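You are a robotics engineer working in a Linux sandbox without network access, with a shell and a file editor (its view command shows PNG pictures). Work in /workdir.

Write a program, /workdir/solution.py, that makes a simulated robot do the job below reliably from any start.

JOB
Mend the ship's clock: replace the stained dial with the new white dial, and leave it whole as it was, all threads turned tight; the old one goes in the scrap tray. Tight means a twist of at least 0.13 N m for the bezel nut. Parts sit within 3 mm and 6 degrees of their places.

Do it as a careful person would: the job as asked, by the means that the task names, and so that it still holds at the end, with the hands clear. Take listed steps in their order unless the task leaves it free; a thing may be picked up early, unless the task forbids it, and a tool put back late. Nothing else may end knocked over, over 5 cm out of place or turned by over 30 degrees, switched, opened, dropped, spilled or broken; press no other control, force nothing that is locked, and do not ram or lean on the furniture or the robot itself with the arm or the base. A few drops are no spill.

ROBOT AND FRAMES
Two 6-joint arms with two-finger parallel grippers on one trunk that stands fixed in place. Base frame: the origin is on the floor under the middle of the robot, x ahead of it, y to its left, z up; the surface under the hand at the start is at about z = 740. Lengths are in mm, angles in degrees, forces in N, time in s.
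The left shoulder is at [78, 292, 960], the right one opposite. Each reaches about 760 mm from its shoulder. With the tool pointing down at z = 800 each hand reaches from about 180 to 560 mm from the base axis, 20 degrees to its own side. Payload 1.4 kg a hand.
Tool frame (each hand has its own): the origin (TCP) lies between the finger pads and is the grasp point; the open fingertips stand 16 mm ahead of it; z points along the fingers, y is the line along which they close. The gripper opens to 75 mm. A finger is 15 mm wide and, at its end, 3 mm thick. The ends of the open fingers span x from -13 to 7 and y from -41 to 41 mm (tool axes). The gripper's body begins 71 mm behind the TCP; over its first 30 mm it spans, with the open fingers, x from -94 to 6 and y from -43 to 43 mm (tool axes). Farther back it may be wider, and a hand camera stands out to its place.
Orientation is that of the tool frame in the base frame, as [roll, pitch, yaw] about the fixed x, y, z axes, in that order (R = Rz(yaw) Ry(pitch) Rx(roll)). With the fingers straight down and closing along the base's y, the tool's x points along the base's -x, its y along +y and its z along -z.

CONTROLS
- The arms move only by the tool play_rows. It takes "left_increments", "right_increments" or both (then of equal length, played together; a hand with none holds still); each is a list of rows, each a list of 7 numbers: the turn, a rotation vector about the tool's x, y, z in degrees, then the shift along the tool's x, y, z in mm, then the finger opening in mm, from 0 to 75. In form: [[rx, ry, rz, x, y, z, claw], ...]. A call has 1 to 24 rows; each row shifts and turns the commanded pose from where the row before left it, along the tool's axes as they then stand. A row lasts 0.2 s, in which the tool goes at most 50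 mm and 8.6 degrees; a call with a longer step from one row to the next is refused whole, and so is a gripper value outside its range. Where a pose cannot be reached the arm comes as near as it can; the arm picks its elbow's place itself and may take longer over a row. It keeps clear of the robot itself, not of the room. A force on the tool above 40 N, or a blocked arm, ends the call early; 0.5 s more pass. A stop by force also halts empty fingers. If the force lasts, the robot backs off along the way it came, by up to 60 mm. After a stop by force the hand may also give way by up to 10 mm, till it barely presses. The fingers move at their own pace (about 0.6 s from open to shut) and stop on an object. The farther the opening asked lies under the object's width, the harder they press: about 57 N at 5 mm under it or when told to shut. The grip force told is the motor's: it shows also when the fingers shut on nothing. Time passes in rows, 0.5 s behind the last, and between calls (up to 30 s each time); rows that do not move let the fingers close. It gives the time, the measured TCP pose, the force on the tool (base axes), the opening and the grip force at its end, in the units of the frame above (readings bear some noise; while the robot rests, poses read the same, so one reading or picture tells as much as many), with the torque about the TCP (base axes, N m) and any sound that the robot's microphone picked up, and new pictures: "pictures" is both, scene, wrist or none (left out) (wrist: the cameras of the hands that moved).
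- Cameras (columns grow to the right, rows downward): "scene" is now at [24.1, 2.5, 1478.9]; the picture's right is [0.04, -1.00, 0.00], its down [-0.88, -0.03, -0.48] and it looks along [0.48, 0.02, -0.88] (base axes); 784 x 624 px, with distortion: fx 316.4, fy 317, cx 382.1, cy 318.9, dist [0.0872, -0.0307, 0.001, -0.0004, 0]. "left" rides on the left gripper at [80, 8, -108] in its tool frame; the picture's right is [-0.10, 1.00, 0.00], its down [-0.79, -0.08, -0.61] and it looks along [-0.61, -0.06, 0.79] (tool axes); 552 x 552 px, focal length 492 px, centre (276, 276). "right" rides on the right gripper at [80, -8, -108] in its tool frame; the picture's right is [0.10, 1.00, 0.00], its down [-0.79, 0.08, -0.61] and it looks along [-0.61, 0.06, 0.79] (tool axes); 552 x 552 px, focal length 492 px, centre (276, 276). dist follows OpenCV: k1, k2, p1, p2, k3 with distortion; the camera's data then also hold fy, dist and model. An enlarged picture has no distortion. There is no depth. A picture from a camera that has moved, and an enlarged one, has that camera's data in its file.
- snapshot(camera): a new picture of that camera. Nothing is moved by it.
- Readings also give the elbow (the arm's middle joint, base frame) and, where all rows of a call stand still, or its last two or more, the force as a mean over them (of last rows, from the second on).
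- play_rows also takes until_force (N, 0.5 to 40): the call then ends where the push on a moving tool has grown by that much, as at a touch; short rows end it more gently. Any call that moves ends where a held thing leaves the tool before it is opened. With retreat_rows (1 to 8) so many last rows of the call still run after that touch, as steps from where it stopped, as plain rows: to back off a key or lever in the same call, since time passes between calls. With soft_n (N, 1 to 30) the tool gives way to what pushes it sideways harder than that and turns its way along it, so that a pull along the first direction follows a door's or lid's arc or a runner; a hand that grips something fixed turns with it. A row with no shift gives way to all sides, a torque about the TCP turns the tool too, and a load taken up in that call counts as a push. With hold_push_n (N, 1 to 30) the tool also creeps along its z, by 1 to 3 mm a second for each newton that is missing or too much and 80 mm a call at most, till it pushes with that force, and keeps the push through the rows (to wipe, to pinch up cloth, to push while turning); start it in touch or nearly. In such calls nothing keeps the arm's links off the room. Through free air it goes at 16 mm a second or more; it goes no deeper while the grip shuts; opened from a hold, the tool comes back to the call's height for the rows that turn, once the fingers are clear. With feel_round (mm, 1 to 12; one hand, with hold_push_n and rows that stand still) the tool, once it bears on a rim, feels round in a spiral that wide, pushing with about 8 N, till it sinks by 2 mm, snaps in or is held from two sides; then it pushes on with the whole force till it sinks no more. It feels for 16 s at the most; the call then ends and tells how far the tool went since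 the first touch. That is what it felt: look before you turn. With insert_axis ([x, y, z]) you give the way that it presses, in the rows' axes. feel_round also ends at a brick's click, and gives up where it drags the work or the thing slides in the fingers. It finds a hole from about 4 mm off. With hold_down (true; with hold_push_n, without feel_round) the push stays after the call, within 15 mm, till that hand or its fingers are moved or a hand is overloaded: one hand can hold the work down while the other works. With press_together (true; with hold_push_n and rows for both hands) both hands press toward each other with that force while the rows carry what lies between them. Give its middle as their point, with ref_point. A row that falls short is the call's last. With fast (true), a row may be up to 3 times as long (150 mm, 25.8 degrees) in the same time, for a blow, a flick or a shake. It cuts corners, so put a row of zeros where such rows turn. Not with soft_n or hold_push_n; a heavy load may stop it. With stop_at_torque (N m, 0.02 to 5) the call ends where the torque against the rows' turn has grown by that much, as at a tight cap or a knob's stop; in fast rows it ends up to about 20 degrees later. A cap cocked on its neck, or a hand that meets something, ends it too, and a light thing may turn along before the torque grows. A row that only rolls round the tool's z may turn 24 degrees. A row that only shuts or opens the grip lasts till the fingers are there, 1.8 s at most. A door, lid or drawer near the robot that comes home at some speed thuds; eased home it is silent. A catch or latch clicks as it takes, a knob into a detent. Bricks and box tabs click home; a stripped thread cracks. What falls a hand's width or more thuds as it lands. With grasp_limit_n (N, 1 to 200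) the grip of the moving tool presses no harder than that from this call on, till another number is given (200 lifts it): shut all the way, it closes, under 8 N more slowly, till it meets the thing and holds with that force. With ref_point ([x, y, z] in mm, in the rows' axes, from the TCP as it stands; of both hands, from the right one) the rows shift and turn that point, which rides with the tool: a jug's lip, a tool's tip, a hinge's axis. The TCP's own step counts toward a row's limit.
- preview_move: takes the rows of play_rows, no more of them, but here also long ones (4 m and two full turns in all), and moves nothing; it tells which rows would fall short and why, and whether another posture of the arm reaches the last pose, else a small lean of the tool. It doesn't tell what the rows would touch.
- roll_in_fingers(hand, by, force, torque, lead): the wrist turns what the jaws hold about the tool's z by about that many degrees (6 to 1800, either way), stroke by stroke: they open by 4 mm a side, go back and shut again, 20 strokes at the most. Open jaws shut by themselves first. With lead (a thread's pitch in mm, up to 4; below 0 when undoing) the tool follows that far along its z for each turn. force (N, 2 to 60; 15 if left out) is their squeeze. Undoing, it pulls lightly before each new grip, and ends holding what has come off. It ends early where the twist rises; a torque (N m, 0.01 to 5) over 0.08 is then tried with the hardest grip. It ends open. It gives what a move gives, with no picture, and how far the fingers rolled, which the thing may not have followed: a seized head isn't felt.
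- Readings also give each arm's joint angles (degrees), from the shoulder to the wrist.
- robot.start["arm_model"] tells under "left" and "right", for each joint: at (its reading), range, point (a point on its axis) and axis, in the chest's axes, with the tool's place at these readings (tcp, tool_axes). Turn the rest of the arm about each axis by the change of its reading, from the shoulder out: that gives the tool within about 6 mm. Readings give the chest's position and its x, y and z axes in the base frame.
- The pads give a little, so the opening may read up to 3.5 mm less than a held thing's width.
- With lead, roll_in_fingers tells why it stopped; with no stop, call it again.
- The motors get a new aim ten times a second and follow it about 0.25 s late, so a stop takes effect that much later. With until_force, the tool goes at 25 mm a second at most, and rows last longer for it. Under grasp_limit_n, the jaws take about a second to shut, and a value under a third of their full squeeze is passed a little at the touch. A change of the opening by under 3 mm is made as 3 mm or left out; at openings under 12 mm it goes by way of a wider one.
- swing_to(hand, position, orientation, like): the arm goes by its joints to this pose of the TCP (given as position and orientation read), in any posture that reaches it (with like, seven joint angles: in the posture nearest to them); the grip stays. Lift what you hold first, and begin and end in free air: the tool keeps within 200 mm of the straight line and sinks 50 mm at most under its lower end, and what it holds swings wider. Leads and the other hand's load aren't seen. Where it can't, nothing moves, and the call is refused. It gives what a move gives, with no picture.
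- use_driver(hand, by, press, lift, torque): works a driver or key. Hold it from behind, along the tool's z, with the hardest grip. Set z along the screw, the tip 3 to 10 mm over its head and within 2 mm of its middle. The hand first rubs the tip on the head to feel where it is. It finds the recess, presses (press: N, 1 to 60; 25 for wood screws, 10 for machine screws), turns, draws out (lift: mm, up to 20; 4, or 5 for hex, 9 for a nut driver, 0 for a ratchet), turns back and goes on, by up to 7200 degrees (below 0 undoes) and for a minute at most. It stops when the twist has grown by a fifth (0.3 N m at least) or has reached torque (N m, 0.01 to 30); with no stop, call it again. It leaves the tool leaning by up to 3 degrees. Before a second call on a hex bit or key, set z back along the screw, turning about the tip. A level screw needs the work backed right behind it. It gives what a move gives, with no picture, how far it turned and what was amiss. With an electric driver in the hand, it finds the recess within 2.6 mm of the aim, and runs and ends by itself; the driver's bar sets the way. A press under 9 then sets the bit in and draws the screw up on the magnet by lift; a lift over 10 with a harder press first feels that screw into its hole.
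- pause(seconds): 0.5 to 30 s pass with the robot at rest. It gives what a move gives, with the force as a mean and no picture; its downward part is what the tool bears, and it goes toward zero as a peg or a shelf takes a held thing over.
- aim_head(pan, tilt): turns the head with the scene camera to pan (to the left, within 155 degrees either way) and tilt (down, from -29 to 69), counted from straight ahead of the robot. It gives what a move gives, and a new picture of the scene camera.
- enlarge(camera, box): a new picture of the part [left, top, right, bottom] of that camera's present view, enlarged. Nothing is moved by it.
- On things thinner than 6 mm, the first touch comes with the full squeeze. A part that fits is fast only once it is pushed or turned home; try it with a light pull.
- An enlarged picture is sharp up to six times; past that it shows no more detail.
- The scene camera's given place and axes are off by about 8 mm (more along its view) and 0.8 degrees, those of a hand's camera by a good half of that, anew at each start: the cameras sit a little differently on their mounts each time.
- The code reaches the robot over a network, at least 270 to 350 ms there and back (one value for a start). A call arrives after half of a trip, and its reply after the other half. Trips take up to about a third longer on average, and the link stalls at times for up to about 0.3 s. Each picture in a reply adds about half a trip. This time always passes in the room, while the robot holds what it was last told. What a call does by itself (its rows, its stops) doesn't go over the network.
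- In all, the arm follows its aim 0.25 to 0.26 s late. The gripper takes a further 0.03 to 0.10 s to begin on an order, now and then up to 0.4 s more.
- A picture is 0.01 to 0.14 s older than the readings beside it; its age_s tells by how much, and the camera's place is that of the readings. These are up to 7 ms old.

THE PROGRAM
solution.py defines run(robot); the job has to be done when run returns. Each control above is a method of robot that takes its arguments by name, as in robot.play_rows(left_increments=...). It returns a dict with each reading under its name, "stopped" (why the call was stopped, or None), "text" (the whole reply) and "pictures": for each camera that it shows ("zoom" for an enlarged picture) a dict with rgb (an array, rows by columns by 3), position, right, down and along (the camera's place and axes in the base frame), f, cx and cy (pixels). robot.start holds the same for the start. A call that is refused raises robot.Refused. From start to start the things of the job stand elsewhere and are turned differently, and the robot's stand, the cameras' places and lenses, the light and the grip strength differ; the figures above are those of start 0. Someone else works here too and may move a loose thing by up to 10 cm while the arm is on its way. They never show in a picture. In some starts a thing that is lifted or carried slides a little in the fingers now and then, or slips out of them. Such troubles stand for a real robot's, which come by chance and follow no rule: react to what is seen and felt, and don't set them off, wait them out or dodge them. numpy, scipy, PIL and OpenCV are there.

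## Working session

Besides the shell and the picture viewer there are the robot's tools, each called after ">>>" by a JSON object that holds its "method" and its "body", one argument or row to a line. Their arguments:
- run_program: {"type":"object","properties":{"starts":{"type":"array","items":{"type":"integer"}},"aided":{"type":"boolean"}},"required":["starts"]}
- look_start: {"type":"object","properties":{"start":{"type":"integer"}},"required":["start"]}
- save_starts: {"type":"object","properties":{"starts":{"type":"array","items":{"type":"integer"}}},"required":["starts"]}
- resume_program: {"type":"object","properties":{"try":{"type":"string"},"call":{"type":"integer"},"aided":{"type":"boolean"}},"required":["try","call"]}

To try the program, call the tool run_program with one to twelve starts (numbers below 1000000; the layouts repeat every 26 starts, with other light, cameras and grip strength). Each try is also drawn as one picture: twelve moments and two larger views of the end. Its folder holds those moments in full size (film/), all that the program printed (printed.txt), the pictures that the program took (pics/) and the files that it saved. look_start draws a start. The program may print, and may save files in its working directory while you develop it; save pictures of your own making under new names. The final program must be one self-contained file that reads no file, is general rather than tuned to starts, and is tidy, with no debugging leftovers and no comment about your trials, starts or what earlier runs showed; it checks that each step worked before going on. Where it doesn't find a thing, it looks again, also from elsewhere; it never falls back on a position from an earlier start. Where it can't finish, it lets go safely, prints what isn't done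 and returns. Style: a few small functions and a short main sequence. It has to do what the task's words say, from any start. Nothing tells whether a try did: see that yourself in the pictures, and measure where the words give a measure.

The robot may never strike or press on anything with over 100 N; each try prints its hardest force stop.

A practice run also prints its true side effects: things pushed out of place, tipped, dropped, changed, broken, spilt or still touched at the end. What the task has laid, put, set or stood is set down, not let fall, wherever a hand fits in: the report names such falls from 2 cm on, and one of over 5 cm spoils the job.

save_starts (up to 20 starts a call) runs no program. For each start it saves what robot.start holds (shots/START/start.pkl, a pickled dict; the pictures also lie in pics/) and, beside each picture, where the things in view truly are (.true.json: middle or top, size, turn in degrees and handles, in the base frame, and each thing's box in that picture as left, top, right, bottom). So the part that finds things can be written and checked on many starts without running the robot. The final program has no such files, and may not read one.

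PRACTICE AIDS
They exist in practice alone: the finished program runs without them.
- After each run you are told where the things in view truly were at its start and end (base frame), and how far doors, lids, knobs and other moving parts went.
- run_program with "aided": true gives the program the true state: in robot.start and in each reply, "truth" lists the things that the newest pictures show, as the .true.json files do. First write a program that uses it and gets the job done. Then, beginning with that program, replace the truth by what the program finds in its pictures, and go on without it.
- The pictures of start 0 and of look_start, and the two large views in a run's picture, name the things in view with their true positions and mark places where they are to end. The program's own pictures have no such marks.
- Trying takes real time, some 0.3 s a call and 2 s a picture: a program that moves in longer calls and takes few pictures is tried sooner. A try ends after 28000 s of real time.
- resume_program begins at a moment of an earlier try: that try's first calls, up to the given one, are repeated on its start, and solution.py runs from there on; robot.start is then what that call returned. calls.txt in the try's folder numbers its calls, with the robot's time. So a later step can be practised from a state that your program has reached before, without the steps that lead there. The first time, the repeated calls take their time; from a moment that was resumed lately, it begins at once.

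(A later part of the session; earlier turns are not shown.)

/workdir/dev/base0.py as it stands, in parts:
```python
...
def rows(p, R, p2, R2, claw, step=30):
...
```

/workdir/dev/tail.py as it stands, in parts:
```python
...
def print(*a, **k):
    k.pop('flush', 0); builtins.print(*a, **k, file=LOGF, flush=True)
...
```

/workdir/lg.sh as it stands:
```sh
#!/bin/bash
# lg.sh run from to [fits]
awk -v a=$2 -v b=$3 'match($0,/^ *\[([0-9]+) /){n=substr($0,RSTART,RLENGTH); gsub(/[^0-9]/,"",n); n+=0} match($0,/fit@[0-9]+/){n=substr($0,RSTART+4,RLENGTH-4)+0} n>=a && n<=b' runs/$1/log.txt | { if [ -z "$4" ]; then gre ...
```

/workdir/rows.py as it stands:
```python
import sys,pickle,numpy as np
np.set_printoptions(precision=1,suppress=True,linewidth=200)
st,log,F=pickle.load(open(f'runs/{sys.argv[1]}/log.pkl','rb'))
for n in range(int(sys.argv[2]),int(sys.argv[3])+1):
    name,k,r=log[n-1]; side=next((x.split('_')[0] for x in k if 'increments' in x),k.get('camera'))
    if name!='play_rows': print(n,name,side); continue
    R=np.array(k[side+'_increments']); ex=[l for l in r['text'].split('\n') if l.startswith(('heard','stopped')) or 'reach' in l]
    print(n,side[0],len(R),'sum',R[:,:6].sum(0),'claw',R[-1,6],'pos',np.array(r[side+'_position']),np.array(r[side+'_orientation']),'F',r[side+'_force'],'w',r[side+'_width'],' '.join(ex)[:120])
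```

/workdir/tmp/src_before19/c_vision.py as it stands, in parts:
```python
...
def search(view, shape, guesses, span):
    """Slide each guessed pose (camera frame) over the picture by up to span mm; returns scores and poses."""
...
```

View /workdir/tmp/a.png

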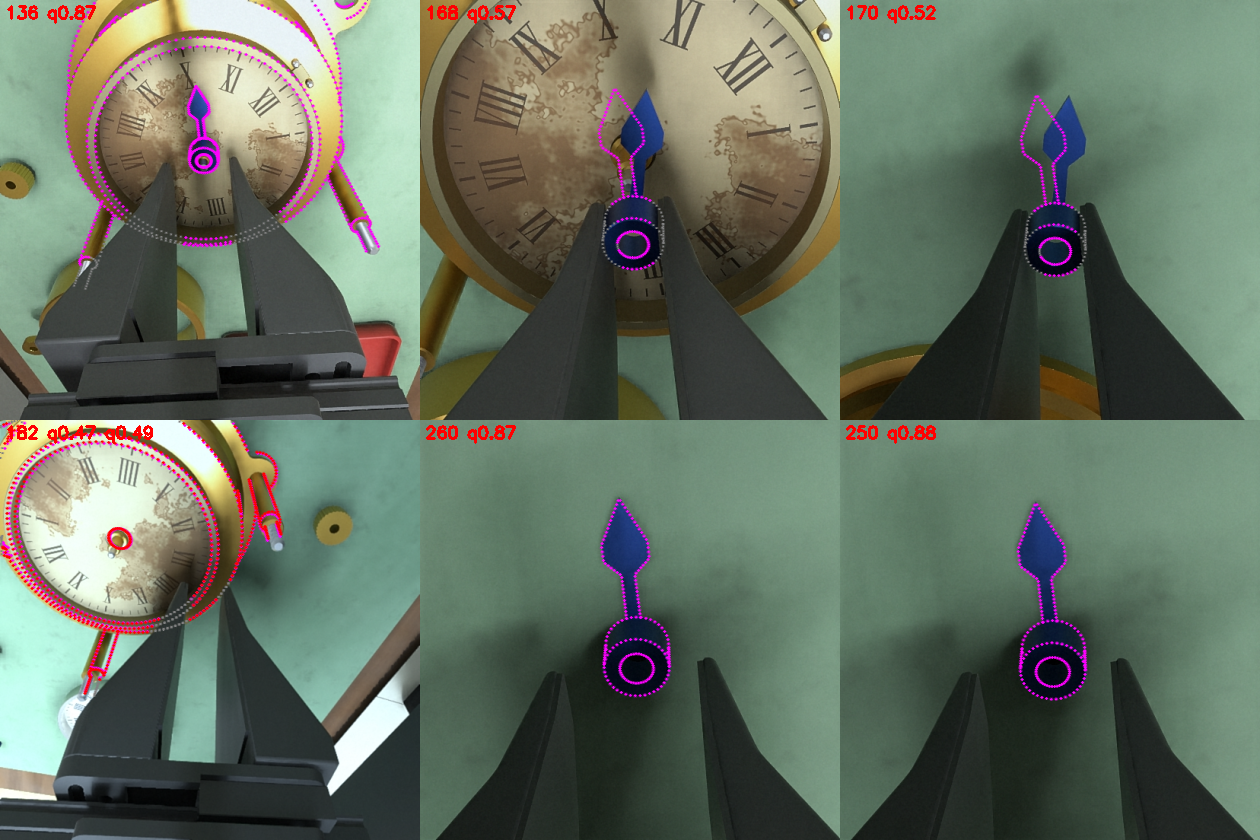

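```bash
cd /workdir && for x in "0 124 127" "0 139 143" "11 136 146" "11 158 164" "11 177 181" "16 119 126" "16 143 150" "16 166 172" "16 188 193" "16 207 213" "3 129 132" "3 145 149" "6 148 151" "6 164 169"; do set -- $x; echo "-- $x"; python rows.py 020_start$1 $2 $3 | grep -v -E "snapshot|enlarge" | sed -E 's/ +/ /g; s/claw //'; done
```

```text
-- 0 124 127
124 l 2 sum [0. 0. 0. 0. 0. 0.] 0.0 pos [378.2 84.5 816.3] [-178.9 -2.9 101.3] F [-0.8, 1.2, 0.2] w 11.0 
125 l 6 sum [ 0.3 0.2 0. 3. -2. -23.6] 0.0 pos [379. 84.1 835.9] [-179. -2.6 101.2] F [-0.4, -0.6, 0.2] w 11.0 heard: pop
127 l 16 sum [ 1.6 -0.4 -69.2 182.9 67.4 56.4] 0.0 pos [313.6 267. 794.7] [179.2 -2.2 170.1] F [-0.1, 0.3, 0.4] w 11.0 
-- 0 139 143
139 l 4 sum [ 0. -0. -0. 0. -0.4 8. ] 23.0 pos [374.5 81.1 800.6] [ 177.6 0.1 -143.3] F [0.0, 0.5, 3.8] w 23.2 
140 l 2 sum [0. 0. 0. 0. 0. 0.] 0.0 pos [374. 81.4 800.7] [ 177.3 0. -143.3] F [-1.2, 0.7, 3.1] w 11.4 
141 l 7 sum [ 0.4 0. 0.1 -1. 1.8 -29. ] 0.0 pos [376. 81.8 821.2] [ 177.6 0.1 -143.2] F [-0.5, 0.7, -0.3] w 11.4 heard: pop
143 l 21 sum [ -0.7 -0.7 97.8 52.5 -155.9 33.3] 0.0 pos [284.3 -82.5 786.1] [179.3 -2.2 119.2] F [-1.3, 0.5, 0.7] w 11.4 
-- 11 136 146
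136 l 5 sum [ 0.1 -0.4 0.3 -1.5 -0.1 5. ] 23.0 pos [314.5 61.9 812.7] [-179.4 -3.5 146.1] F [-2.0, 2.7, -1.4] w 22.8 
137 l 2 sum [0. 0. 0. 0. 0. 0.] 0.0 pos [315.2 62.3 812.7] [-179.4 -3.4 146.2] F [0.5, 0.3, 0.2] w 11.5 
138 l 6 sum [ 0.3 0.4 -0.3 4.6 -0.5 -21.2] 0.0 pos [314.7 63.1 813.7] [-179.4 -3.9 146.1] F [2.7, -0.8, -10.1] w 11.5 
139 l 2 sum [-0. 0. -0. 0. -0. -0.9] 0.0 pos [314.7 63.3 813.5] [-179.4 -3.9 146.1] F [1.0, -1.3, -10.0] w 11.5 
140 l 2 sum [ 0. -0. 0. -0. 0. 0.2] 0.0 pos [314.7 63.3 813.5] [-179.4 -3.9 146.1] F [1.3, -0.4, -10.1] w 11.5 
141 l 2 sum [ 0. 0. -0. -0. -0. 0.] 0.0 pos [314.7 63.3 813.5] [-179.4 -3.9 146.1] F [2.1, -1.3, -9.8] w 11.5 heard: pop
142 l 2 sum [ 0. 0. -0. -0. -0. 0.] 0.0 pos [314.7 63.3 813.5] [-179.4 -3.9 146.1] F [1.5, -1.3, -9.3] w 11.5 
143 l 2 sum [-0. 0.5 0.2 1. 0.1 -0. ] 0.0 pos [314.6 63.1 813.8] [-179.5 -4.1 146. ] F [-1.3, 0.6, -10.6] w 11.5 
144 l 2 sum [-0. 0. -0. 0. -0. -0.3] 0.0 pos [314.7 63.2 813.7] [-179.5 -4.2 146. ] F [-0.7, 0.9, -10.3] w 11.5 
145 l 2 sum [ 0. -0. 0. -0. 0. 0.1] 0.0 pos [314.7 63.3 813.7] [-179.5 -4.2 146. ] F [-0.6, 0.2, -9.0] w 11.5 
146 l 2 sum [ 0. -0. 0. -0. 0. 0.] 0.0 pos [314.7 63.3 813.7] [-179.5 -4.2 146. ] F [-0.2, 0.4, -9.6] w 11.5 
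-- 11 158 164
159 l 5 sum [ 0.3 0.2 0.2 0.2 -0.5 8.4] 23.0 pos [317.3 63.5 821.4] [-178.9 -3.6 146.7] F [-0.5, -0.1, 0.6] w 23.3 
160 l 5 sum [ 0.2 0.1 0.1 0.3 -0.4 5.8] 23.0 pos [315.9 64.5 813.8] [-178.8 -4. 146.6] F [-1.1, 0.9, 0.3] w 23.3 
161 l 2 sum [0. 0. 0. 0. 0. 0.] 0.0 pos [315.5 63.4 813.8] [-178.6 -3.9 146.7] F [-0.5, -1.0, 0.4] w 11.3 
162 l 6 sum [ 0.4 0.2 -0.1 3.9 -3.2 -22.7] 0.0 pos [312.2 64.5 833.3] [-178.5 -4.5 146.5] F [1.5, -0.2, -0.5] w 11.3 heard: pop
164 l 13 sum [ 1.5 -0.9 -15.4 -105.1 170.2 37.5] 0.0 pos [478.5 167.1 789.3] [-177.9 -3.5 162.2] F [0.2, -0.9, 0.6] w 11.3 
-- 11 177 181
177 l 2 sum [0. 0. 0. 0. 0. 0.] 0.0 pos [317.5 62.1 801.3] [-177. -1.2 80.8] F [0.1, -1.0, 3.6] w 11.5 
178 l 7 sum [ 0.4 -0.5 -0.3 0.5 -4.9 -28.1] 0.0 pos [316.2 63.2 803. ] [-176.8 -1.3 80.8] F [3.0, -1.5, -15.1] w 11.5 
179 l 11 sum [-0. 0. -0. 0. -0.1 -1.6] 0.0 pos [313.1 64.7 820.9] [-176.2 -1.3 81. ] F [-0.1, 0.5, -1.7] w 11.5 heard: pop
181 l 13 sum [ -0.2 1.1 -34.2 -141. -81.3 37.6] 0.0 pos [243.6 -84.8 789.9] [-178.2 -3.4 114.9] F [-0.2, -0.1, 0.8] w 11.5 
-- 16 119 126
119 l 5 sum [ 0.2 -0.1 -0.2 -0.6 -0.4 6.4] 17.5 pos [452.9 116.2 825.4] [-180. -2.6 -138.2] F [-0.4, -1.1, 0.5] w 17.8 
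120 l 2 sum [0. 0. 0. 0. 0. 0.] 0.0 pos [452.3 116.6 825.6] [ 179.9 -2.8 -138.4] F [-4.8, 0.6, 2.6] w 6.3 
121 l 6 sum [ 0.1 -0.2 0.9 4.1 0. -21.3] 0.0 pos [450. 115.8 830.7] [ 179.4 -3. -139. ] F [1.0, -0.2, -4.2] w 6.1 
122 l 3 sum [ 0. -0. -0. 0.2 -0. -5. ] 0.0 pos [449.9 115.8 834.2] [ 179.3 -3. -139. ] F [0.9, 0.0, -5.5] w 6.1 
123 l 2 sum [ 0. -0. -0. 0.2 -0. -3.5] 0.0 pos [449.9 115.9 840.5] [ 179.3 -2.8 -139. ] F [1.0, 0.0, -4.4] w 6.1 
124 l 3 sum [ 0. -0. -0. 0.3 0. -6.3] 0.0 pos [449.8 115.3 844.1] [ 179.2 -2.9 -139. ] F [0.7, -0.5, -4.9] w 6.1 
125 l 2 sum [ 0. -0. -0. 0.2 0. -3.6] 0.0 pos [448.8 115.3 849.7] [ 179. -3. -138.8] F [1.3, -1.2, -3.6] w 6.3 
126 l 3 sum [-0.9 0.2 0.1 1.7 2.3 -5.5] 0.0 pos [444. 118.8 857.7] [ 177.3 -3. -138.8] F [-1.6, -0.1, -3.4] w 6.1 
-- 16 143 150
143 l 2 sum [0. 0. 0. 0. 0. 0.] 0.0 pos [487.4 76.5 813.4] [-178.6 8.3 116.2] F [0.7, -0.4, 1.1] w 11.1 
144 l 6 sum [ -0.1 0.1 0.1 -2.7 -1.7 -20.6] 0.0 pos [486.3 76.5 814.6] [-178.3 8. 116.1] F [0.1, 1.2, -6.6] w 11.1 
145 l 2 sum [-0. -0. 0. -0.2 -0. -1.1] 0.0 pos [486.6 76.9 814.5] [-178.2 7.9 116. ] F [-1.7, 1.9, -6.8] w 11.1 
146 l 2 sum [ 0. 0. -0. 0. 0. 0.1] 0.0 pos [486.6 76.8 814.5] [-178.2 7.9 116. ] F [-0.8, 0.7, -5.6] w 11.1 
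147 l 2 sum [ 0. 0. -0. 0. 0. 0.] 0.0 pos [486.6 76.9 814.5] [-178.2 7.9 115.9] F [-1.8, 1.4, -6.1] w 11.1 
148 l 2 sum [-0. -0. 0. -0. -0. -0.] 0.0 pos [486.6 76.9 814.6] [-178.2 7.9 115.8] F [-1.5, 1.7, -5.7] w 11.1 
149 l 2 sum [ 0.5 0.4 0.4 0.6 -0.6 -0.2] 0.0 pos [486.1 76.5 814.3] [-178. 7.6 115.2] F [-9.6, 5.2, -7.4] w 11.1 
150 l 2 sum [ 0. 0. -0. 0. 0. 0.3] 0.0 pos [486.5 76.7 814.7] [-178. 7.6 115.3] F [-2.3, 0.6, -6.3] w 11.1 
-- 16 166 172
166 l 5 sum [-0.6 -0.1 -0.3 1. 1.4 5.9] 23.0 pos [488.9 75.9 816.9] [-179.1 9. 116.5] F [-0.4, 0.4, -0.2] w 23.1 
167 l 2 sum [0. 0. 0. 0. 0. 0.] 0.0 pos [487.9 75.5 816.7] [-178.7 9. 116.5] F [1.0, 0.2, 0.2] w 11.1 
168 l 6 sum [ 0.3 0. 0.2 -3. -2.2 -20. ] 0.0 pos [486.8 75.5 817.5] [-178.6 8.8 116.4] F [-2.8, 2.4, -7.0] w 11.1 
169 l 2 sum [-0. -0. 0. -0.1 -0. -0.8] 0.0 pos [486.7 75.7 817.6] [-178.6 8.8 116.3] F [-3.8, 3.1, -7.7] w 11.1 
170 l 2 sum [-0. -0. 0. -0. -0. -0.1] 0.0 pos [486.7 75.7 817.6] [-178.6 8.8 116.3] F [-3.3, 3.2, -7.7] w 11.1 
171 l 2 sum [-0. -0. 0. -0. -0. -0.] 0.0 pos [486.7 75.8 817.7] [-178.6 8.8 116.3] F [-2.8, 1.6, -6.6] w 11.1 
172 l 2 sum [-0. -0. 0. -0. -0. -0.1] 0.0 pos [486.7 75.8 817.8] [-178.6 8.8 116.3] F [-3.2, 1.8, -6.3] w 11.1 
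-- 16 188 193
189 l 5 sum [-0.5 -0.5 -0.1 -1. 1.6 5.2] 23.0 pos [487.1 75.5 822.3] [-178.4 9. 116.3] F [-1.5, 0.8, 0.2] w 22.9 
190 l 5 sum [-0.2 -0.1 -0.2 1.6 0.3 7.5] 23.0 pos [487.3 74.5 814.6] [-178.6 9.2 116.4] F [0.7, 0.2, 1.0] w 22.9 
191 l 2 sum [0. 0. 0. 0. 0. 0.] 0.0 pos [487.4 74.6 814.6] [-178.6 9.2 116.4] F [0.1, -0.3, 0.1] w 11.1 
192 l 6 sum [ -0.3 0.1 0.2 -3.2 -0.5 -20.6] 0.0 pos [488.3 74.2 831.3] [-178.8 9.4 116.3] F [0.1, 0.7, -1.1] w 11.1 heard: pop
-- 16 207 213
207 l 2 sum [0. 0. 0. 0. 0. 0.] 0.0 pos [488.9 74.4 803.1] [ 179.5 -2. -128.1] F [-1.0, 0.5, 0.6] w 11.3 
208 l 6 sum [ 0.1 -0.2 0.2 3.3 0.5 -24.4] 0.0 pos [487.2 73.6 804.3] [ 179. -1.8 -128.2] F [-7.0, 2.6, -6.9] w 11.3 
209 l 11 sum [ 0. -0. -0. 0. 0. -1.1] 0.0 pos [487.9 74.8 804.5] [ 178.4 -0.2 -127.3] F [0.0, -1.3, -6.8] w 11.3 
210 l 11 sum [-0. -0. -0. 0. 0. -0.1] 0.0 pos [488. 73.5 821.6] [ 179.4 -1.2 -128.2] F [-5.3, 2.2, 0.7] w 11.3 heard: pop
211 l 5 sum [ -0. 0. 0. 0.6 0.1 -17. ] 0.0 pos [486.7 73.5 836.3] [ 179. -1.3 -128.3] F [0.7, 0.7, -1.1] w 11.3 
213 l 20 sum [ 1. -1.2 97.3 166.8 -10.1 62.6] 0.0 pos [321.4 21.4 785.7] [-178.4 1.5 134.3] F [0.5, 0.3, 0.8] w 11.3 
-- 3 129 132
129 l 2 sum [0. 0. 0. 0. 0. 0.] 0.0 pos [386.2 44.2 816.1] [178.9 -2.2 166.9] F [2.3, -0.6, 0.5] w 11.1 heard: pop
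130 l 6 sum [ 0.3 -0.2 0.1 -1.9 2. -22.4] 0.0 pos [387.4 45. 830.8] [178.7 -2.7 167. ] F [1.0, -0.4, -0.5] w 11.1 
132 l 17 sum [ 1.9 1. -19.6 -62.8 317.3 50. ] 0.0 pos [471.8 352.9 789.5] [ 179.5 -2.6 -173.4] F [0.5, 0.1, -0.3] w 11.1 
-- 3 145 149
145 l 2 sum [0. 0. 0. 0. 0. 0.] 0.0 pos [388.6 45.5 804.6] [-178.8 -2.2 102.2] F [0.3, -0.8, 3.3] w 11.3 
146 l 7 sum [ 0.1 -0.3 0.2 1.4 2.4 -27. ] 0.0 pos [389.3 47.4 815.8] [-178.2 -2.9 102.4] F [0.0, 0.1, -2.3] w 11.3 heard: pop
147 l 4 sum [ 0. 0. -0. 0.5 -0.3 -11. ] 0.0 pos [389.6 47.1 828.6] [-178.4 -2.7 102.4] F [0.0, -0.2, 0.0] w 11.3 
149 l 19 sum [ 2.4 0.1 -86. 240.8 194.7 58. ] 0.0 pos [337.9 344.5 787.7] [ 179.4 -2.7 -171.9] F [-0.2, -0.8, 0.9] w 11.3 
-- 6 148 151
148 l 2 sum [0. 0. 0. 0. 0. 0.] 0.0 pos [266.7 105.5 814.6] [179.5 -1.3 116.8] F [0.6, -0.9, -0.4] w 11.0 
149 l 6 sum [ -0. -0.1 -0.1 -1.8 -0.6 -21.9] 0.0 pos [267.7 103.8 831.8] [179.6 -1.3 116.7] F [0.0, -0.3, -1.0] w 11.0 heard: pop
151 l 13 sum [ 0.3 0.3 -38.1 -114.6 134.2 47.2] 0.0 pos [440.7 107.5 790.3] [178.8 -1. 154.8] F [0.3, -0.2, 0.1] w 10.8 
-- 6 164 169
164 r 4 sum [-0. -0. 0. 0.2 0.1 8. ] 23.0 pos [265.3 105.6 804.6] [-179.8 1.9 -131. ] F [1.6, 2.1, 4.3] w 23.0 
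165 r 2 sum [0. 0. 0. 0. 0. 0.] 0.0 pos [264.2 106.5 804.5] [ 179.8 1.9 -131.2] F [-0.6, -0.4, 3.3] w 11.5 
166 r 8 sum [ -0.6 -0.2 0.3 -1.5 1.6 -30.1] 0.0 pos [264.5 105.1 821.8] [ 179.8 1.3 -131.2] F [2.6, 5.0, -0.3] w 11.3 heard: pop
167 r 5 sum [ -0. -0. 0. -0.2 -0. -17.4] 0.0 pos [264.1 105.4 837.1] [ 179.8 1.2 -131.2] F [-0.4, 0.2, -0.4] w 11.3 
169 r 13 sum [ 0.4 0.3 3.8 124.3 -135.7 52.5] 0.0 pos [279.3 -75.8 789.4] [-179.7 1.8 -135.1] F [-0.6, 0.5, 0.9] w 11.3 
```

```bash
cd /workdir && python rows.py 020_start8 247 264 | sed -E 's/ +/ /g'; ./lg.sh 020_start8 0 13 1; python ov.py 020_start8 3 420 248 250 256 258 260 268
```

```text
247 l 15 sum [ 0.8 -0.1 -49.1 143.9 -84. 36.2] claw 23.0 pos [278.1 189.9 793.8] [178.8 -1.9 143.7] F [-0.9, -1.5, -0.2] w 22.6 
248 enlarge left
249 l 5 sum [ 0.1 0.5 0.5 4. 1.6 20.7] claw 23.0 pos [275. 193.6 775. ] [178.9 -2.5 143.3] F [-5.2, 1.6, 5.3] w 22.6 
250 enlarge left
251 l 5 sum [ 0.2 -0.2 0.2 -1.3 0.4 11. ] claw 23.0 pos [275.5 194.1 774.6] [178.9 -2.5 143.4] F [-6.3, 1.6, 14.4] w 22.4 
252 l 5 sum [ 0.2 -0.2 0.3 -0.5 -0.5 16.4] claw 23.0 pos [274.5 194.6 771.8] [178.7 -2.7 143.4] F [-11.6, 2.9, 29.1] w 22.2 
253 l 2 sum [0. 0. 0. 0. 0. 0.] claw 0.0 pos [281.8 201.1 770.2] [176.2 -1.7 144.6] F [-9.2, 6.2, 26.4] w 0.0 
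254 l 12 sum [ -3.3 -0.6 -1.8 -2.9 9.4 -49.2] claw 11.0 pos [281. 200.7 792.4] [175.4 -2.1 144.8] F [0.4, 0.4, -1.8] w 11.0 
255 l 8 sum [ 1.8 -9. -9.3 46.2 1.6 -101.3] claw 75.0 pos [243.5 216. 894.3] [177.9 7.6 152.9] F [0.6, -1.2, 0.5] w 74.7 
256 enlarge left
257 l 8 sum [ 1. 10. 10. -47.5 -6.7 106.7] claw 23.0 pos [278.5 191.6 792.7] [178.7 -2. 143.8] F [-0.3, 0.2, -0.5] w 22.6 
258 enlarge left
259 l 5 sum [ 0.1 0.4 0.8 3.1 -0.6 19.8] claw 23.0 pos [275.3 193.9 775.3] [178.8 -2.7 143.3] F [-3.1, 2.0, 2.6] w 22.6 
260 enlarge left
261 l 5 sum [-0. -0.3 0.2 -0.9 -0.1 11.4] claw 23.0 pos [275.8 193.8 774.8] [178.7 -2.6 143.3] F [-6.6, 2.3, 15.4] w 22.4 
262 l 5 sum [ 0.1 -0.2 0.2 0.3 -0.6 16.7] claw 23.0 pos [275.4 194.9 770.8] [177.8 -2.5 143.4] F [-11.9, 4.4, 28.6] w 22.2 
263 l 2 sum [0. 0. 0. 0. 0. 0.] claw 0.0 pos [282.4 202.1 771.1] [175.9 -2.2 144.3] F [-9.8, 7.5, 27.0] w 0.0 
264 l 12 sum [ -3.3 -0.2 -1.8 -2.2 11. -50.7] claw 11.0 pos [280.7 199.3 792.2] [175.9 -2.5 144.2] F [0.0, 1.3, -0.4] w 11.0 
 fit@4 q=0.88 n=1543 [303.71 -17.88 -7. ]
 fit@6 q=0.91 n=108 [-3.1 -1.53 3.69 0.05 0.02 -0.13]
 fit@7 q=0.92 n=1423 [-0.84 1.9 3.78 0.31 -0.36 0.11 -1.5 -1.79 0.9 ]
 fit@10 q=0.97 n=108 [-2.2 -1.22 3.75 -0.14 -0.14 0.1 ]
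 fit@11 q=0.85 n=1370 [-0.08 -0.05 0.1 1.2 -1.24 1.55 -2.74 2.37 -3.07]
 fit@13 q=0.80 n=244 [0.41 -7.07 3.81]
 fit@13 q=0.85 n=275 [0.65 -4.8 -3.02]
[13] begun [372.1 88.01 740. 0. 0. -57.2 ] [array([0.31, -0.36, 0.11, -1.5 , -1.79, 0.9 ]), array([1.2 , -1.24, 1.55, -2.74, 2.37, -3.07])]
[13] [('clock case', [373, 98, 783], -56, 0), ('white dial', [345, 285, 745], 19, 0)]
[13] STEP 0 unscrew bezel nut
```

View /workdir/tmp/a.png

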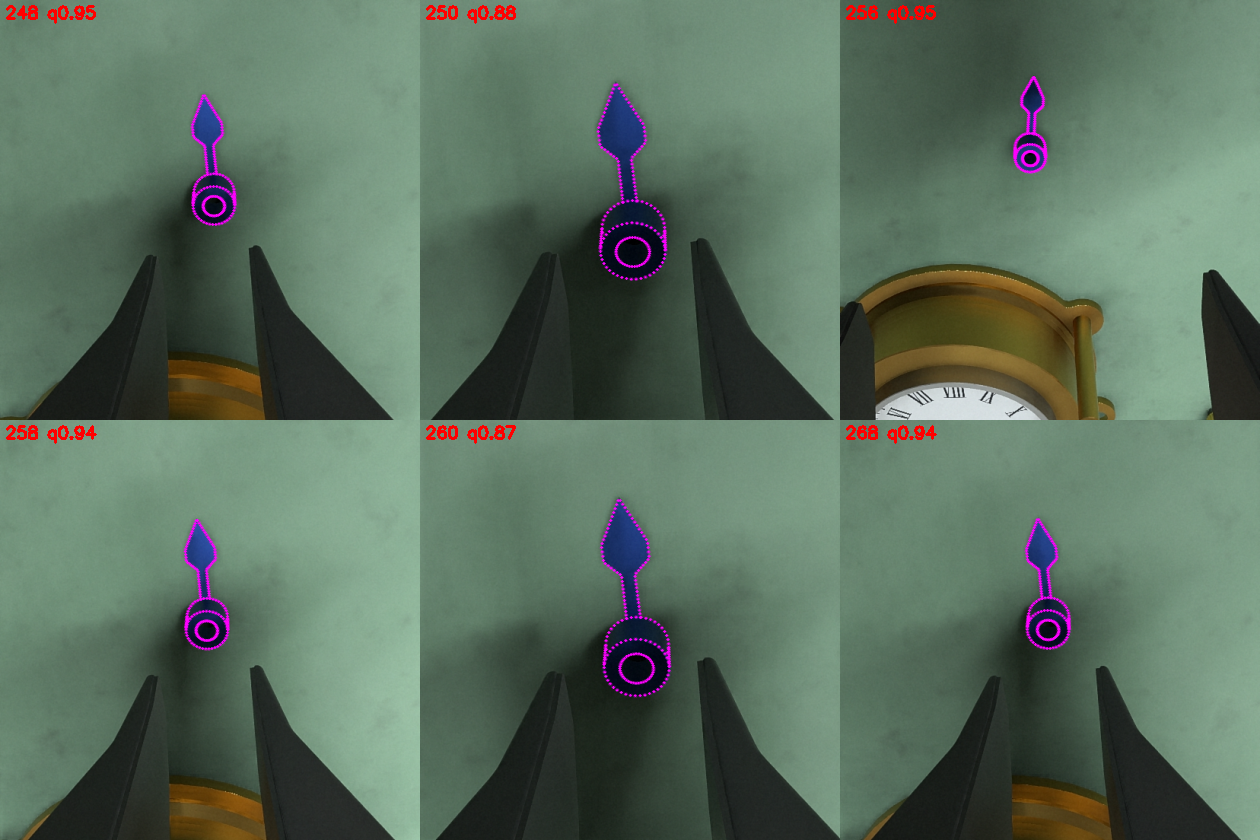

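```bash
cd /workdir && W=190 ./lg.sh 020_start11 314 398 | cut -c1-175
```

```text
[314] gauge minute hand -> 0.9714631570159655 tip [315.11 57.82 69.65] head -36.5 z [-0.56 1.01] aim-read [4.11 -2.34 4.91] F [0.8, 0.0, -0.3] w 23.0 0.0
[314] DONE [('clock case', [318, 56, 783], -62, 0), ('minute hand', [327, 44, 800], -62, 0)] [322.2 52.77 796. 0. 0. -33.87]
[314] STEP 10 install bezel
install: row 1 steps farther than a row can; nothing moved
[320] visit bezel -> True
install: row 1 steps farther than a row can; nothing moved
[326] visit bezel -> True
install: row 1 steps farther than a row can; nothing moved
 [330 play_rows] left hand out of reach, approached as far as the arm can: row 6 (row 6: joint 4 at its end (1 is at the shoulder); short by 28.0 mm and 0.0 degrees)
install: a pose was out of reach
[332] visit bezel -> True
[339] take bezel rel[-175.55 54.16 -46.36 0.15 0.46 23.58] h=-46.0 tip [302.62 290.17 23.48] head -10.1 z [0.04 0.05] aim-read [0.01 -0.73 -0.86] F [-1.57, 0.12, 1.91] w 6.7 4
[341] lift bezel rel[-178.19 54.97 -13.61 0.42 1.22 23.6 ] h=-12.7 tip [302.28 292.55 56.93] head -10.0 z [-0.22 0.81] aim-read [0.3 -1.88 5.37] F [-0.1, -0.6, -4.4] w 6.7 50.
[350] hover bezel rel[1.48 0.77 19.52 0.14 -0.14 -0.03] h=19.6 tip [353.7 99.71 89.01] head -33.7 z [-0.72 -0.82] aim-read [-2.53 -3.62 4.6 ] F [1.5, -1.2, -2.2] w 6.7 49.7
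[351] lower rows 4 [1.28 -0.25 15.84 -0.01 -0.44 -0.35] h=16.2 F [-5.2, 1.9, -0.3]
[355] lower rows 27 [2.03 -1.9 15.93 -0.57 -0.75 -0.22] h=16.6 F [-3.3, 2.1, -0.1]
[359] lower rows 27 [2.9 -0.82 16.36 -0.45 -0.97 -0.46] h=17.2 F [2.4, -0.4, -0.4]
[363] lower rows 27 [0.44 -1.53 16.33 -0.73 -0.87 -0.25] h=17.1 F [-2.0, 0.8, 0.6]
[367] lower rows 27 [-0.41 0.44 16.49 -0.67 -0.55 -0.23] h=17.1 F [0.8, -0.4, 1.6]
[371] lower rows 27 [-0.92 2.02 16.78 -0.41 -0.41 -0.03] h=17.1 F [0.6, -0.4, 1.5]
[375] lower rows 27 [-0.68 1.27 15.34 -0.17 -0.37 -0.12] h=15.6 F [2.3, -1.6, 0.6]
[379] lower rows 27 [-1.24 1.81 15.22 -0.27 0.01 0.09] h=15.4 F [-1.6, 1.5, 0.0]
[383] lower rows 27 [-0.46 0.24 9.9 -0.38 0.22 0.76] h=10.2 F [-0.4, -0.2, -2.2]
[384] lower rows 4 [-0.56 0.33 6. -0.37 0.23 0.59] h=6.3 F [0.2, -0.8, -1.0]
[388] lower rows 27 [0.47 -0.49 3.44 -0.6 -0.11 0.69] h=3.9 F [2.3, -0.1, -0.9]
[392] lower rows 27 [0.03 -0.31 0.72 -0.5 0.17 0.54] h=1.1 F [-2.3, 1.5, -0.1]
[394] lower bezel rel[-0.03 -0.24 0.71 -0.09 -0.07 0.66] h=0.8 tip [350.21 101.67 69.73] head -31.6 z [3.04 -3. ] aim-read [-1.44 -2.9 0.01] F [-2.3, 1.5, -0.1] w 6.7 49.6
[396] release bezel
[398] gauge bezel -> 0.5770190419861161 tip [350.48 101.38 85.59] head -31.4 z [2.36 -2.55] aim-read [-0.63 -0.24 3.65] F [-0.2, 0.0, -0.5] w 17.8 0.2
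[398] DONE [('clock case', [318, 56, 783], -62, 0), ('glazed bezel', [305, 49, 800], -63, 0), ('bezel nut', [289, -67, 746], 95, 0), ('bezel nut', [234, -42, 746], 52, 0), ('b
[398] STEP 11 screw_on bezel nut
```

```bash
cd /workdir && W=170 ./lg.sh 020_start11 60 85 1;  W=150 ./lg.sh 020_start11 528 650 | grep -v "gauge\|approach"
```

```text
 fit@60 q=0.80 n=981 [0.04 0.03 0.01 0.07 -0.06 0.05 -0.03 0.03 -0.09]
 [62 play_rows] stopped in row 9 (left hand): the held thing left the tool
unscrew: stopped in row 9 (left hand): the held thing left the tool
 fit@65 q=0.99 n=108 [-3.08 -4.49 -4.45 -0.26 -0. 0.24]
 fit@66 q=0.86 n=1196 [0.51 -0.69 -0.34 0.02 0.58 -0.7 0.68 -0.19 -0.18]
 fit@68 q=0.81 n=1224 [0.03 -0. -0.04 -0.15 0. -0.08 -0.03 -0.05 -0.05]
 fit@69 q=0.65 n=104 [0.08 -0.25 -0.14 5.6 0.06 -0.58]
[69] gauge bezel nut -> 5.603945532663734 tip [325.48 124.44 142.07] head -43.0 z [3.51 -3.36] aim-read [1.68 -0.93 -1.87] F [-3.61, 1.79, -0.6] w 74.4 0.0
 fit@71 q=0.84 n=1077 [0.01 0.07 0.04 0.12 -0.24 0.12 0. 0.08 -0.05]
 fit@73 q=0.81 n=1006 [-0.01 0.04 0.03 0.04 -0.11 0.1 -0.02 0.09 0.01]
[75] approach bezel nut tip [326.4 123.33 88.4 ] head -145.6 z [0.33 0.23] aim-read [2.15 1.13 -3.31] F [0.8, 0.1, 1.4] w 30.5 0.1
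[77] comes_off bezel nut -> True rel[-2.24 -1.53 10.67 -0.1 0.2 0.13] h=10.7 tip [322.48 124.35 97.63] head 78.5 z [-0.68 0.25] aim-read [4.1 -0.54 2.18] F [0.8, 0.2, -1.
[78] lift bezel nut rel[-4. -3.98 30.38 -0.71 0.56 0.07] h=30.4 tip [319.58 124.84 117.37] head 78.4 z [-1.39 0.31] aim-read [2.54 -0.68 2.09] F [-0.6, 0.9, -1.2] w 18.2 
 fit@79 q=0.82 n=79 [0. 0.36 -2.34 -0.17 0.56 0.19]
 fit@81 q=0.79 n=79 [-0. 0.2 -0.22 0.63 0.42 0.43]
[84] release bezel nut
 fit@85 q=0.81 n=104 [-1.15 2.89 0.11 8.65 0.21 -0.03]
[85] DONE [('clock case', [318, 56, 783], -63, 0), ('bezel nut', [289, -67, 746], 95, 0), ('bezel nut', [234, -42, 746], 52, 0), ('bezel nut', [250, 21, 822], -63, 0)] [2
[85] STEP 2 unscrew bezel nut
[528] DONE [('clock case', [318, 56, 783], -63, 0), ('bezel nut', [373, 15, 822], 64, 0), ('bezel nut', [317, 124, 822], 70, 0), ('bezel nut', [412, 1
[528] STEP 13 screw_on bezel nut
[535] take bezel nut rel[-43.45 205.17 -76.14 0.25 -0.12 -77.33] h=-76.1 tip [423.8 150.7 8.76] head -20.9 z [0.38 -0.37] aim-read [-0.49 -0.92 -2.46]
[536] lift bezel nut rel[-46.1 202.6 -58.23 -0.39 -0.03 -77.21] h=-58.2 tip [420.36 151.92 26.67] head -20.8 z [-0.18 -0.16] aim-read [2.98 -1.92 3.93
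[545] hover bezel nut rel[-0.43 -0.25 8.99 0.48 1.3 -111.27] h=9.0 tip [258.35 20.69 93.46] head -54.9 z [0.87 1.19] aim-read [1.18 0.87 -3.91] F [-1.
[546] lower rows 4 [0.01 -0.65 8.7 0.33 0.72 -111.04] h=8.7 F [1.1, -2.0, 5.8]
[550] lower rows 27 [-0.2 0.36 8.3 0.3 0.43 -111.14] h=8.3 F [-1.1, 1.0, 4.5]
[554] lower rows 27 [0.1 0.8 8.04 0.46 0.51 -111.16] h=8.0 F [0.0, 1.1, 5.4]
[558] lower rows 27 [0.19 0.74 7.77 0.28 0.68 -110.97] h=7.8 F [-1.2, 0.9, 4.3]
[562] lower rows 27 [0.09 0.81 7.33 0.54 0.6 -110.87] h=7.3 F [-3.0, 5.2, 4.3]
[566] lower rows 27 [0.71 0.97 7.78 0.85 0.45 -110.96] h=7.8 F [-2.3, 2.7, 4.7]
[570] lower rows 27 [0.68 0.92 7.66 0.82 0.61 -110.85] h=7.7 F [-0.4, -0.4, 5.3]
[574] lower rows 27 [0.4 -0.19 7.52 0.96 0.52 -110.9 ] h=7.5 F [-0.5, 0.3, 4.5]
[578] lower rows 27 [0.78 -0.55 7.36 0.89 0.52 -110.95] h=7.4 F [2.2, -1.3, 7.2]
[582] lower rows 27 [0.34 0.55 7.44 1.1 0.65 -111.01] h=7.4 F [-0.8, 0.5, 4.0]
[586] lower rows 27 [0.32 0.62 7.55 1.21 0.6 -110.78] h=7.6 F [1.1, -1.7, 5.4]
[590] lower rows 27 [0.3 -0.65 7.38 1.05 0.46 -111.01] h=7.4 F [-0.2, 0.2, 3.5]
[594] lower rows 27 [0.23 -0.69 7.58 1. 0.5 -110.96] h=7.6 F [-1.0, 1.5, 3.8]
[598] lower rows 27 [0.3 -0.48 7.31 0.87 0.6 -110.98] h=7.3 F [-1.5, 2.1, 5.2]
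[602] lower rows 27 [0.16 -0.28 7.58 0.72 0.43 -111.12] h=7.6 F [-0.9, 0.3, 4.4]
[606] lower rows 27 [0.22 -0.93 7.55 0.67 0.15 -111.04] h=7.5 F [0.5, 0.3, 5.7]
screw_on: the bezel nut does not go home
[609] lift bezel nut rel[1.13 -0.17 27.7 0.11 0.5 -110.43] h=27.7 tip [258.91 20.1 112.66] head -54.3 z [1.3 -0.18] aim-read [-0.08 1.26 1.61] F [2.0,
[613] release bezel nut
[617] visit bezel nut -> True
screw_on: the fingers have missed the bezel nut
[627] visit bezel nut -> True
[634] take bezel nut rel[101.88 -7.44 -80.82 0.36 -0.16 -113. ] h=-80.8 tip [296.51 -73.43 4. ] head 22.9 z [-0.39 0.51] aim-read [-0.26 -3.82 -2.52] 
[635] lift bezel nut rel[101.45 -7.5 -61.43 0.08 -0.7 -113.26] h=-61.4 tip [296.3 -73.05 23.39] head 22.7 z [-0.82 0.24] aim-read [0.48 -0.9 2.58] F [
[644] hover bezel nut rel[0.13 -0.3 9.16 0.33 -0.08 -77.56] h=9.2 tip [258.23 21.09 94.61] head 58.5 z [-0.63 -0.31] aim-read [0.41 -3.82 -3.28] F [1.
[645] lower rows 4 [-0.18 -0.41 2.38 0.23 -0.05 -77.56] h=2.4 F [0.6, -0.1, 1.2]
[646] lower rows 4 [-0.08 -0.56 1.17 0.23 -0.04 -77.54] h=1.2 F [-0.1, 1.0, 4.3]
[648] lower bezel nut rel[-0.13 -0.8 1.49 0.12 -0.42 -77.62] h=1.5 tip [257.75 21.06 87.09] head 58.5 z [-0.72 -0.32] aim-read [1.13 -3.85 -8.91] F [-
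[650] release bezel nut
```

```bash
cd /workdir && python rows.py 020_start11 314 331 | sed -E 's/ +/ /g' | cut -c1-170; python rows.py 020_start11 617 625 | sed -E 's/ +/ /g'; python ov.py 020_start11 4 380 539 540 r552 r553 353 354 361 362
```

```text
314 enlarge left
315 l 14 sum [ 3. -1. -22.3 120.8 198.9 18.2] claw 17.5 pos [291.3 290.7 822. ] [-178.5 -4. 165.9] F [-0.2, 0.9, 0.7] w 17.0 
316 enlarge left
317 l 14 sum [ -0.8 0.5 34.5 -15.9 1.3 -52.4] claw 28.0 pos [308.9 286. 866.8] [-176.4 -3.4 131.8] F [3.3, -1.6, -2.2] w 28.1 
318 l 6 sum [ -0.3 -10.5 1.8 42.2 -53.7 -47.9] claw 75.0 pos [247.9 279.8 918.3] [-177.2 7.6 130.1] F [0.5, -1.3, -0.5] w 74.9 
319 enlarge left
320 l 7 sum [ 0.6 9.7 -0.9 -49.2 58.6 83.2] claw 17.5 pos [316.3 279.7 840.9] [-176.3 -2.1 130.4] F [0.1, 1.1, -0.5] w 17.5 
321 enlarge left
322 l 17 sum [ 0.4 0.9 63.6 -22.7 -9.2 -92.9] claw 28.5 pos [319.7 257. 929.6] [-175.2 1.8 67.3] F [-0.2, 0.1, -1.9] w 28.6 
323 l 9 sum [ -3.6 -9.4 -33.7 42.9 -69.9 -29.9] claw 75.0 pos [261.8 311.7 961.6] [-176.3 9.1 100.9] F [0.9, 0.7, 0.9] w 74.9 
324 enlarge left
325 l 7 sum [ 1.2 10. -0.9 -47.8 57.7 83.3] claw 17.5 pos [319.7 276.1 880.9] [-175. -0.7 101.6] F [-0.4, 0.0, 1.1] w 17.0 
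326 enlarge left
327 l 16 sum [ 3.1 -8.2 58.8 67.8 -6.4 -158.1] claw 75.0 pos [ 329.1 282.7 1011.5] [-175.1 -0.5 101.4] F [-1.5, 0.2, -1.2] w 74.9 left hand out of reach, approached as fa
328 l 11 sum [ -5.9 -8.6 -63. 33.2 -81.8 115.1] claw 75.0 pos [244.6 251.1 898.8] [-178.8 6.4 164.5] F [2.5, 0.3, 0.5] w 74.9 
329 enlarge left
330 l 7 sum [ 0.2 9.9 -0.8 -48.8 57.4 82.1] claw 17.5 pos [301. 292. 818.9] [-178.8 -3.3 165.2] F [-0.2, -0.1, 0.7] w 17.5 
331 enlarge left
617 r 5 sum [ 0.1 0.5 -1. 4.9 1.6 18.7] claw 30.0 pos [288.3 -63.6 779.1] [-178.1 2.1 -116.1] F [0.2, 0.1, 0.3] w 29.8 
618 enlarge right
619 r 5 sum [-0.1 0.2 0.1 0.2 1.4 8.2] claw 30.0 pos [288. -62.9 775.8] [-178.2 2.1 -116.1] F [0.0, -1.7, 6.1] w 29.8 
620 r 5 sum [-0. 0.2 0.1 1. 0.9 10.7] claw 30.0 pos [288.1 -63.2 774.8] [-178.5 2.2 -116. ] F [-1.7, -3.1, 10.6] w 29.8 
621 r 2 sum [0. 0. 0. 0. 0. 0.] claw 0.0 pos [277.8 -59.4 774.2] [ 179.9 1.8 -114.9] F [-3.9, -1.0, 11.2] w 0.0 
622 r 11 sum [ -1.7 -0.5 -0.9 -5.1 9.4 -42.2] claw 11.0 pos [277. -59.8 795.9] [ 179.5 1.7 -115. ] F [-0.2, 0.4, -2.7] w 11.0 
623 r 9 sum [ 3. -10.4 19.5 39.5 9. -101.1] claw 75.0 pos [247.6 -87.5 894.1] [-179.6 12.2 -134.2] F [1.2, 2.4, 0.7] w 74.9 
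624 enlarge right
625 r 9 sum [ 2.5 9.6 21.7 -45.8 -3.3 109.4] claw 30.0 pos [290.5 -57.4 798.2] [ 180. 3.3 -156.3] F [-0.2, 0.1, 0.4] w 30.5 
```

View /workdir/tmp/a.png

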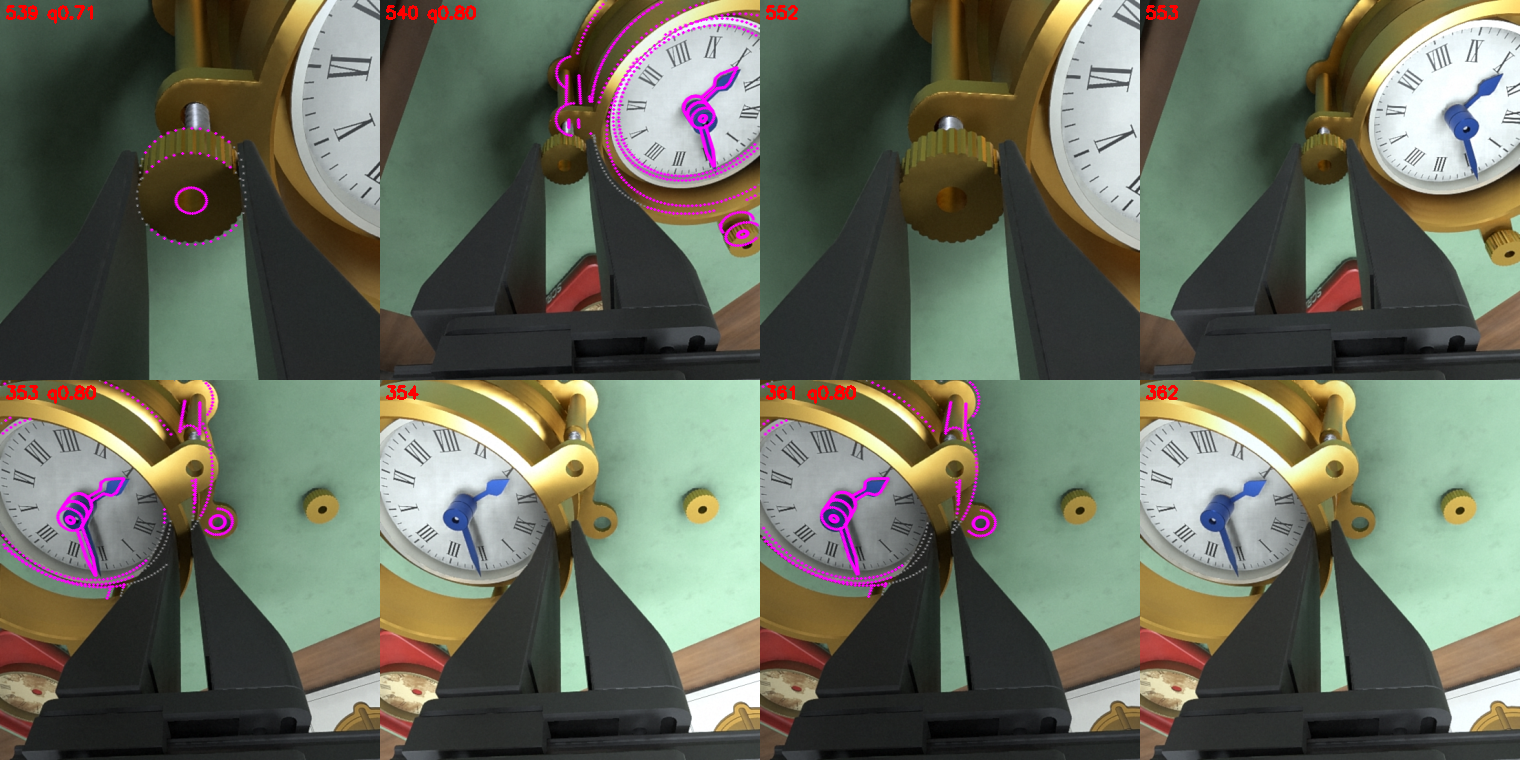

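```bash
cd /workdir && cat > ins.py <<'E'
import re,sys,glob
for d in sorted(sum((glob.glob('runs/'+a+'*') for a in sys.argv[1:]),[])):
    print('==',d); cur=None
    for l in open(d+'/log.txt'):
        m=re.search(r'hover (.*?) rel\[(.*?)\].*head (\S+)',l)
        if m:
            if cur: print(cur)
            v=[float(x) for x in m[2].split()]; cur='%-7s %s (%.1f,%.1f)'%(m[1][:7],l.split()[0][1:],v[0],v[1])
        m=re.search(r'  lower rows (\d+) \[(.*?)\] h=(\S+) F \[(.*?)\]',l)
        if m: cur+=' %s%s'%('R' if int(m[1])>8 else '',m[3])
        m=re.search(r'\] lower (.*?) rel\[(.*?)\]',l)
        if m: v=[float(x) for x in m[2].split()]; cur+=' => (%.1f,%.1f,%.1f|%.1f)'%(v[0],v[1],v[2],v[5])
        m=re.search(r'  press rows.* F \[(.*?)\]',l)
        if m: cur+=' P%.0f'%float(m[1].split(',')[2])
        if cur and 'heard:' in l: cur+=' '+l.split('heard:')[1].strip()[:12]
        m=re.search(r'gauge .* -> (\S+)',l)
        if m and cur: print(cur,'G',m[1][:4]); cur=None
    if cur: print(cur)
E
python ins.py 020
```

```text
== runs/020_start0
white d 190 (-0.2,0.8) 15.1 9.8 3.6 -0.3 => (0.1,-0.1,-0.6|0.2) G 0.63
hour ha 218 (-0.6,1.7) 13.4 R4.5 0.8 => (-0.3,-0.1,1.7|-0.5) P6 P10 P13 snap P18 G 0.32
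minute  251 (0.6,0.8) 3.3 -0.7 => (0.7,0.2,-0.3|0.0) P7 P10 snap P14 G 0.81
bezel   280 (0.3,0.7) 16.0 R8.1 5.0 R1.1 1.0 => (0.0,0.1,0.3|-1.0) G 0.52
bezel n 314 (-0.9,1.4) 6.6 R1.3 1.5 => (1.2,-1.6,1.7|-54.5) G 5.00
bezel n 369 (0.2,0.5) 5.8 R1.4 1.0 => (-0.1,-0.8,1.5|-118.0) G 5.62
bezel n 425 (-0.5,-0.5) 2.4 1.3 => (-1.0,-1.6,1.8|-111.4) G 5.17
== runs/020_start11
white d 228 (1.0,0.7) 15.5 9.6 5.8 R5.9 R1.3 1.3 => (-0.4,0.5,0.5|0.1) G 0.49
hour ha 264 (0.4,-0.4) 14.6 14.1 R6.1 1.6 1.3 => (-0.0,0.0,1.6|0.2) P9 P12 P16 snap P19 G 0.75
minute  299 (1.2,1.4) 4.5 3.8 R1.0 => (0.1,-0.6,1.0|0.5) P6 P11 snap P14 G 0.97
bezel   350 (1.5,0.8) 16.2 R16.6 R17.2 R17.1 R17.1 R17.1 R15.6 R15.4 R10.2 6.3 R3.9 R1.1 => (-0.0,-0.2,0.7|0.7) G 0.57
bezel n 415 (-0.1,-0.1) 0.9 0.7 => (-1.0,-0.4,0.7|-118.0) G 3.99
bezel n 466 (-0.3,-0.1) 6.7 R7.1 R7.1 R6.8 R6.9 R6.8 R7.0 R1.9 1.8 => (-2.4,0.3,1.7|-109.8) G 5.23
bezel n 545 (-0.4,-0.2) 8.7 R8.3 R8.0 R7.8 R7.3 R7.8 R7.7 R7.5 R7.4 R7.4 R7.6 R7.4 R7.6 R7.3 R7.6 R7.5
bezel n 644 (0.1,-0.3) 2.4 1.2 => (-0.1,-0.8,1.5|-77.6) G 6.06
== runs/020_start16
white d 260 (-0.5,0.7) 19.2 R10.2 4.3 0.5 => (-0.5,0.0,0.3|-0.4) G 1.11
hour ha 291 (1.5,-1.2) 13.5 8.6 6.9 R2.3 1.9 => (-0.5,-0.1,1.9|-0.3) P7 P7 P10 P11 P14 P17 snap P19 G 0.39
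minute  329 (0.0,0.8) 6.0 5.8 R6.0 R5.9 R6.8 R3.7 => (-0.1,-0.5,2.5|0.4) P5 P8 P11 P15 snap P14 G 0.46
bezel   393 (0.5,-0.4) 18.7 R15.9 R12.2 R6.1 5.6 R1.9 => (0.2,-0.2,1.7|-0.1) G 0.60
bezel n 434 (-0.1,0.5) 0.9 -1.2 => (0.9,-0.2,-1.1|-58.8) G 4.43
bezel n 498 (0.0,0.2) 0.9 0.7 => (-0.1,-0.5,0.6|-105.6) G 5.47
bezel n 550 (-0.5,-0.7) 2.3 0.8 => (-0.5,-0.8,1.5|-57.5) G 5.78
== runs/020_start3
white d 208 (0.1,0.8) 18.3 R12.8 12.5 R5.5 4.9 R3.4 R1.0 => (0.2,0.1,0.2|0.2) G 1.01
hour ha 252 (0.7,-0.5) 17.0 R10.1 8.3 R1.3 0.4 => (-0.6,0.1,0.5|-0.1) P5 P8 snap P10 G 0.73
minute  289 (0.6,1.0) 2.6 2.5 => (-0.3,2.2,2.5|0.4) P7 P10 P13 P15 P18 P21 P25 P26 P31 P31
minute  328 (1.7,-0.4) 4.2 3.3 => (0.2,-0.6,3.0|-0.2) P6 P10 P12 P15 P18 P19 P25 P25 P30 P31
minute  367 (0.6,-0.0) 3.0 => (-0.4,0.1,3.2|0.2) P5 P8 P11 P13 P17 P20 P22 P25 P28 P30
minute  405 (0.5,-0.1) 3.7 -0.8 -1.0 => (1.3,0.2,-1.3|0.6) P7 P11 P12 P15 P17 P21 P23 snap P26 G 1.87
bezel   442 (0.3,-0.6) 17.5 R15.4 R16.6 R16.4 R17.3 R16.8 R17.8 R18.0 R17.4 R16.0 R15.3 R14.8 R14.2 R14.2 R14.2 R11.3
bezel   530 (-1.6,0.1) 11.3 6.0 1.2 -0.2 => (0.4,0.1,1.9|-0.3) G 2.53
== runs/020_start6
white d 214 (1.0,-0.4) 13.3 5.8 2.5 R2.3 R2.4 R2.2 R3.3 R3.4 R4.1 R2.5 => (0.3,0.1,-0.3|-0.5) G 0.92
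hour ha 269 (-0.5,1.1) 12.7 R4.3 0.8 => (0.1,0.4,1.6|0.4) P4 P8 P8 P13 snap P15 G 0.90
minute  338 (0.4,-1.0) 5.8 R1.6 1.4 => (-0.6,0.1,2.0|-0.3) snap P12 G 0.44
bezel   369 (-0.5,-0.7) 15.5 14.7 R8.6 4.8 R0.7 => (0.5,0.3,0.3|-0.0) G 0.66
bezel n 403 (-0.4,-0.8) 6.0 R6.7 R1.6 1.1 => (-1.8,-0.4,1.1|-112.9) G 4.38
bezel n 463 (-0.7,0.0) 6.1 R6.1 R6.6 R1.2 1.1 => (-0.8,-0.6,1.2|-115.3) G 5.35
bezel n 526 (-0.2,-0.5) 0.8 0.5 => (-0.8,-1.8,1.3|-40.0) G 5.37
== runs/020_start8
white d 232 (-0.3,-0.6) 16.0 10.3 5.3 4.0 R0.2 => (-0.3,0.3,-0.3|-0.4) G 1.36
```

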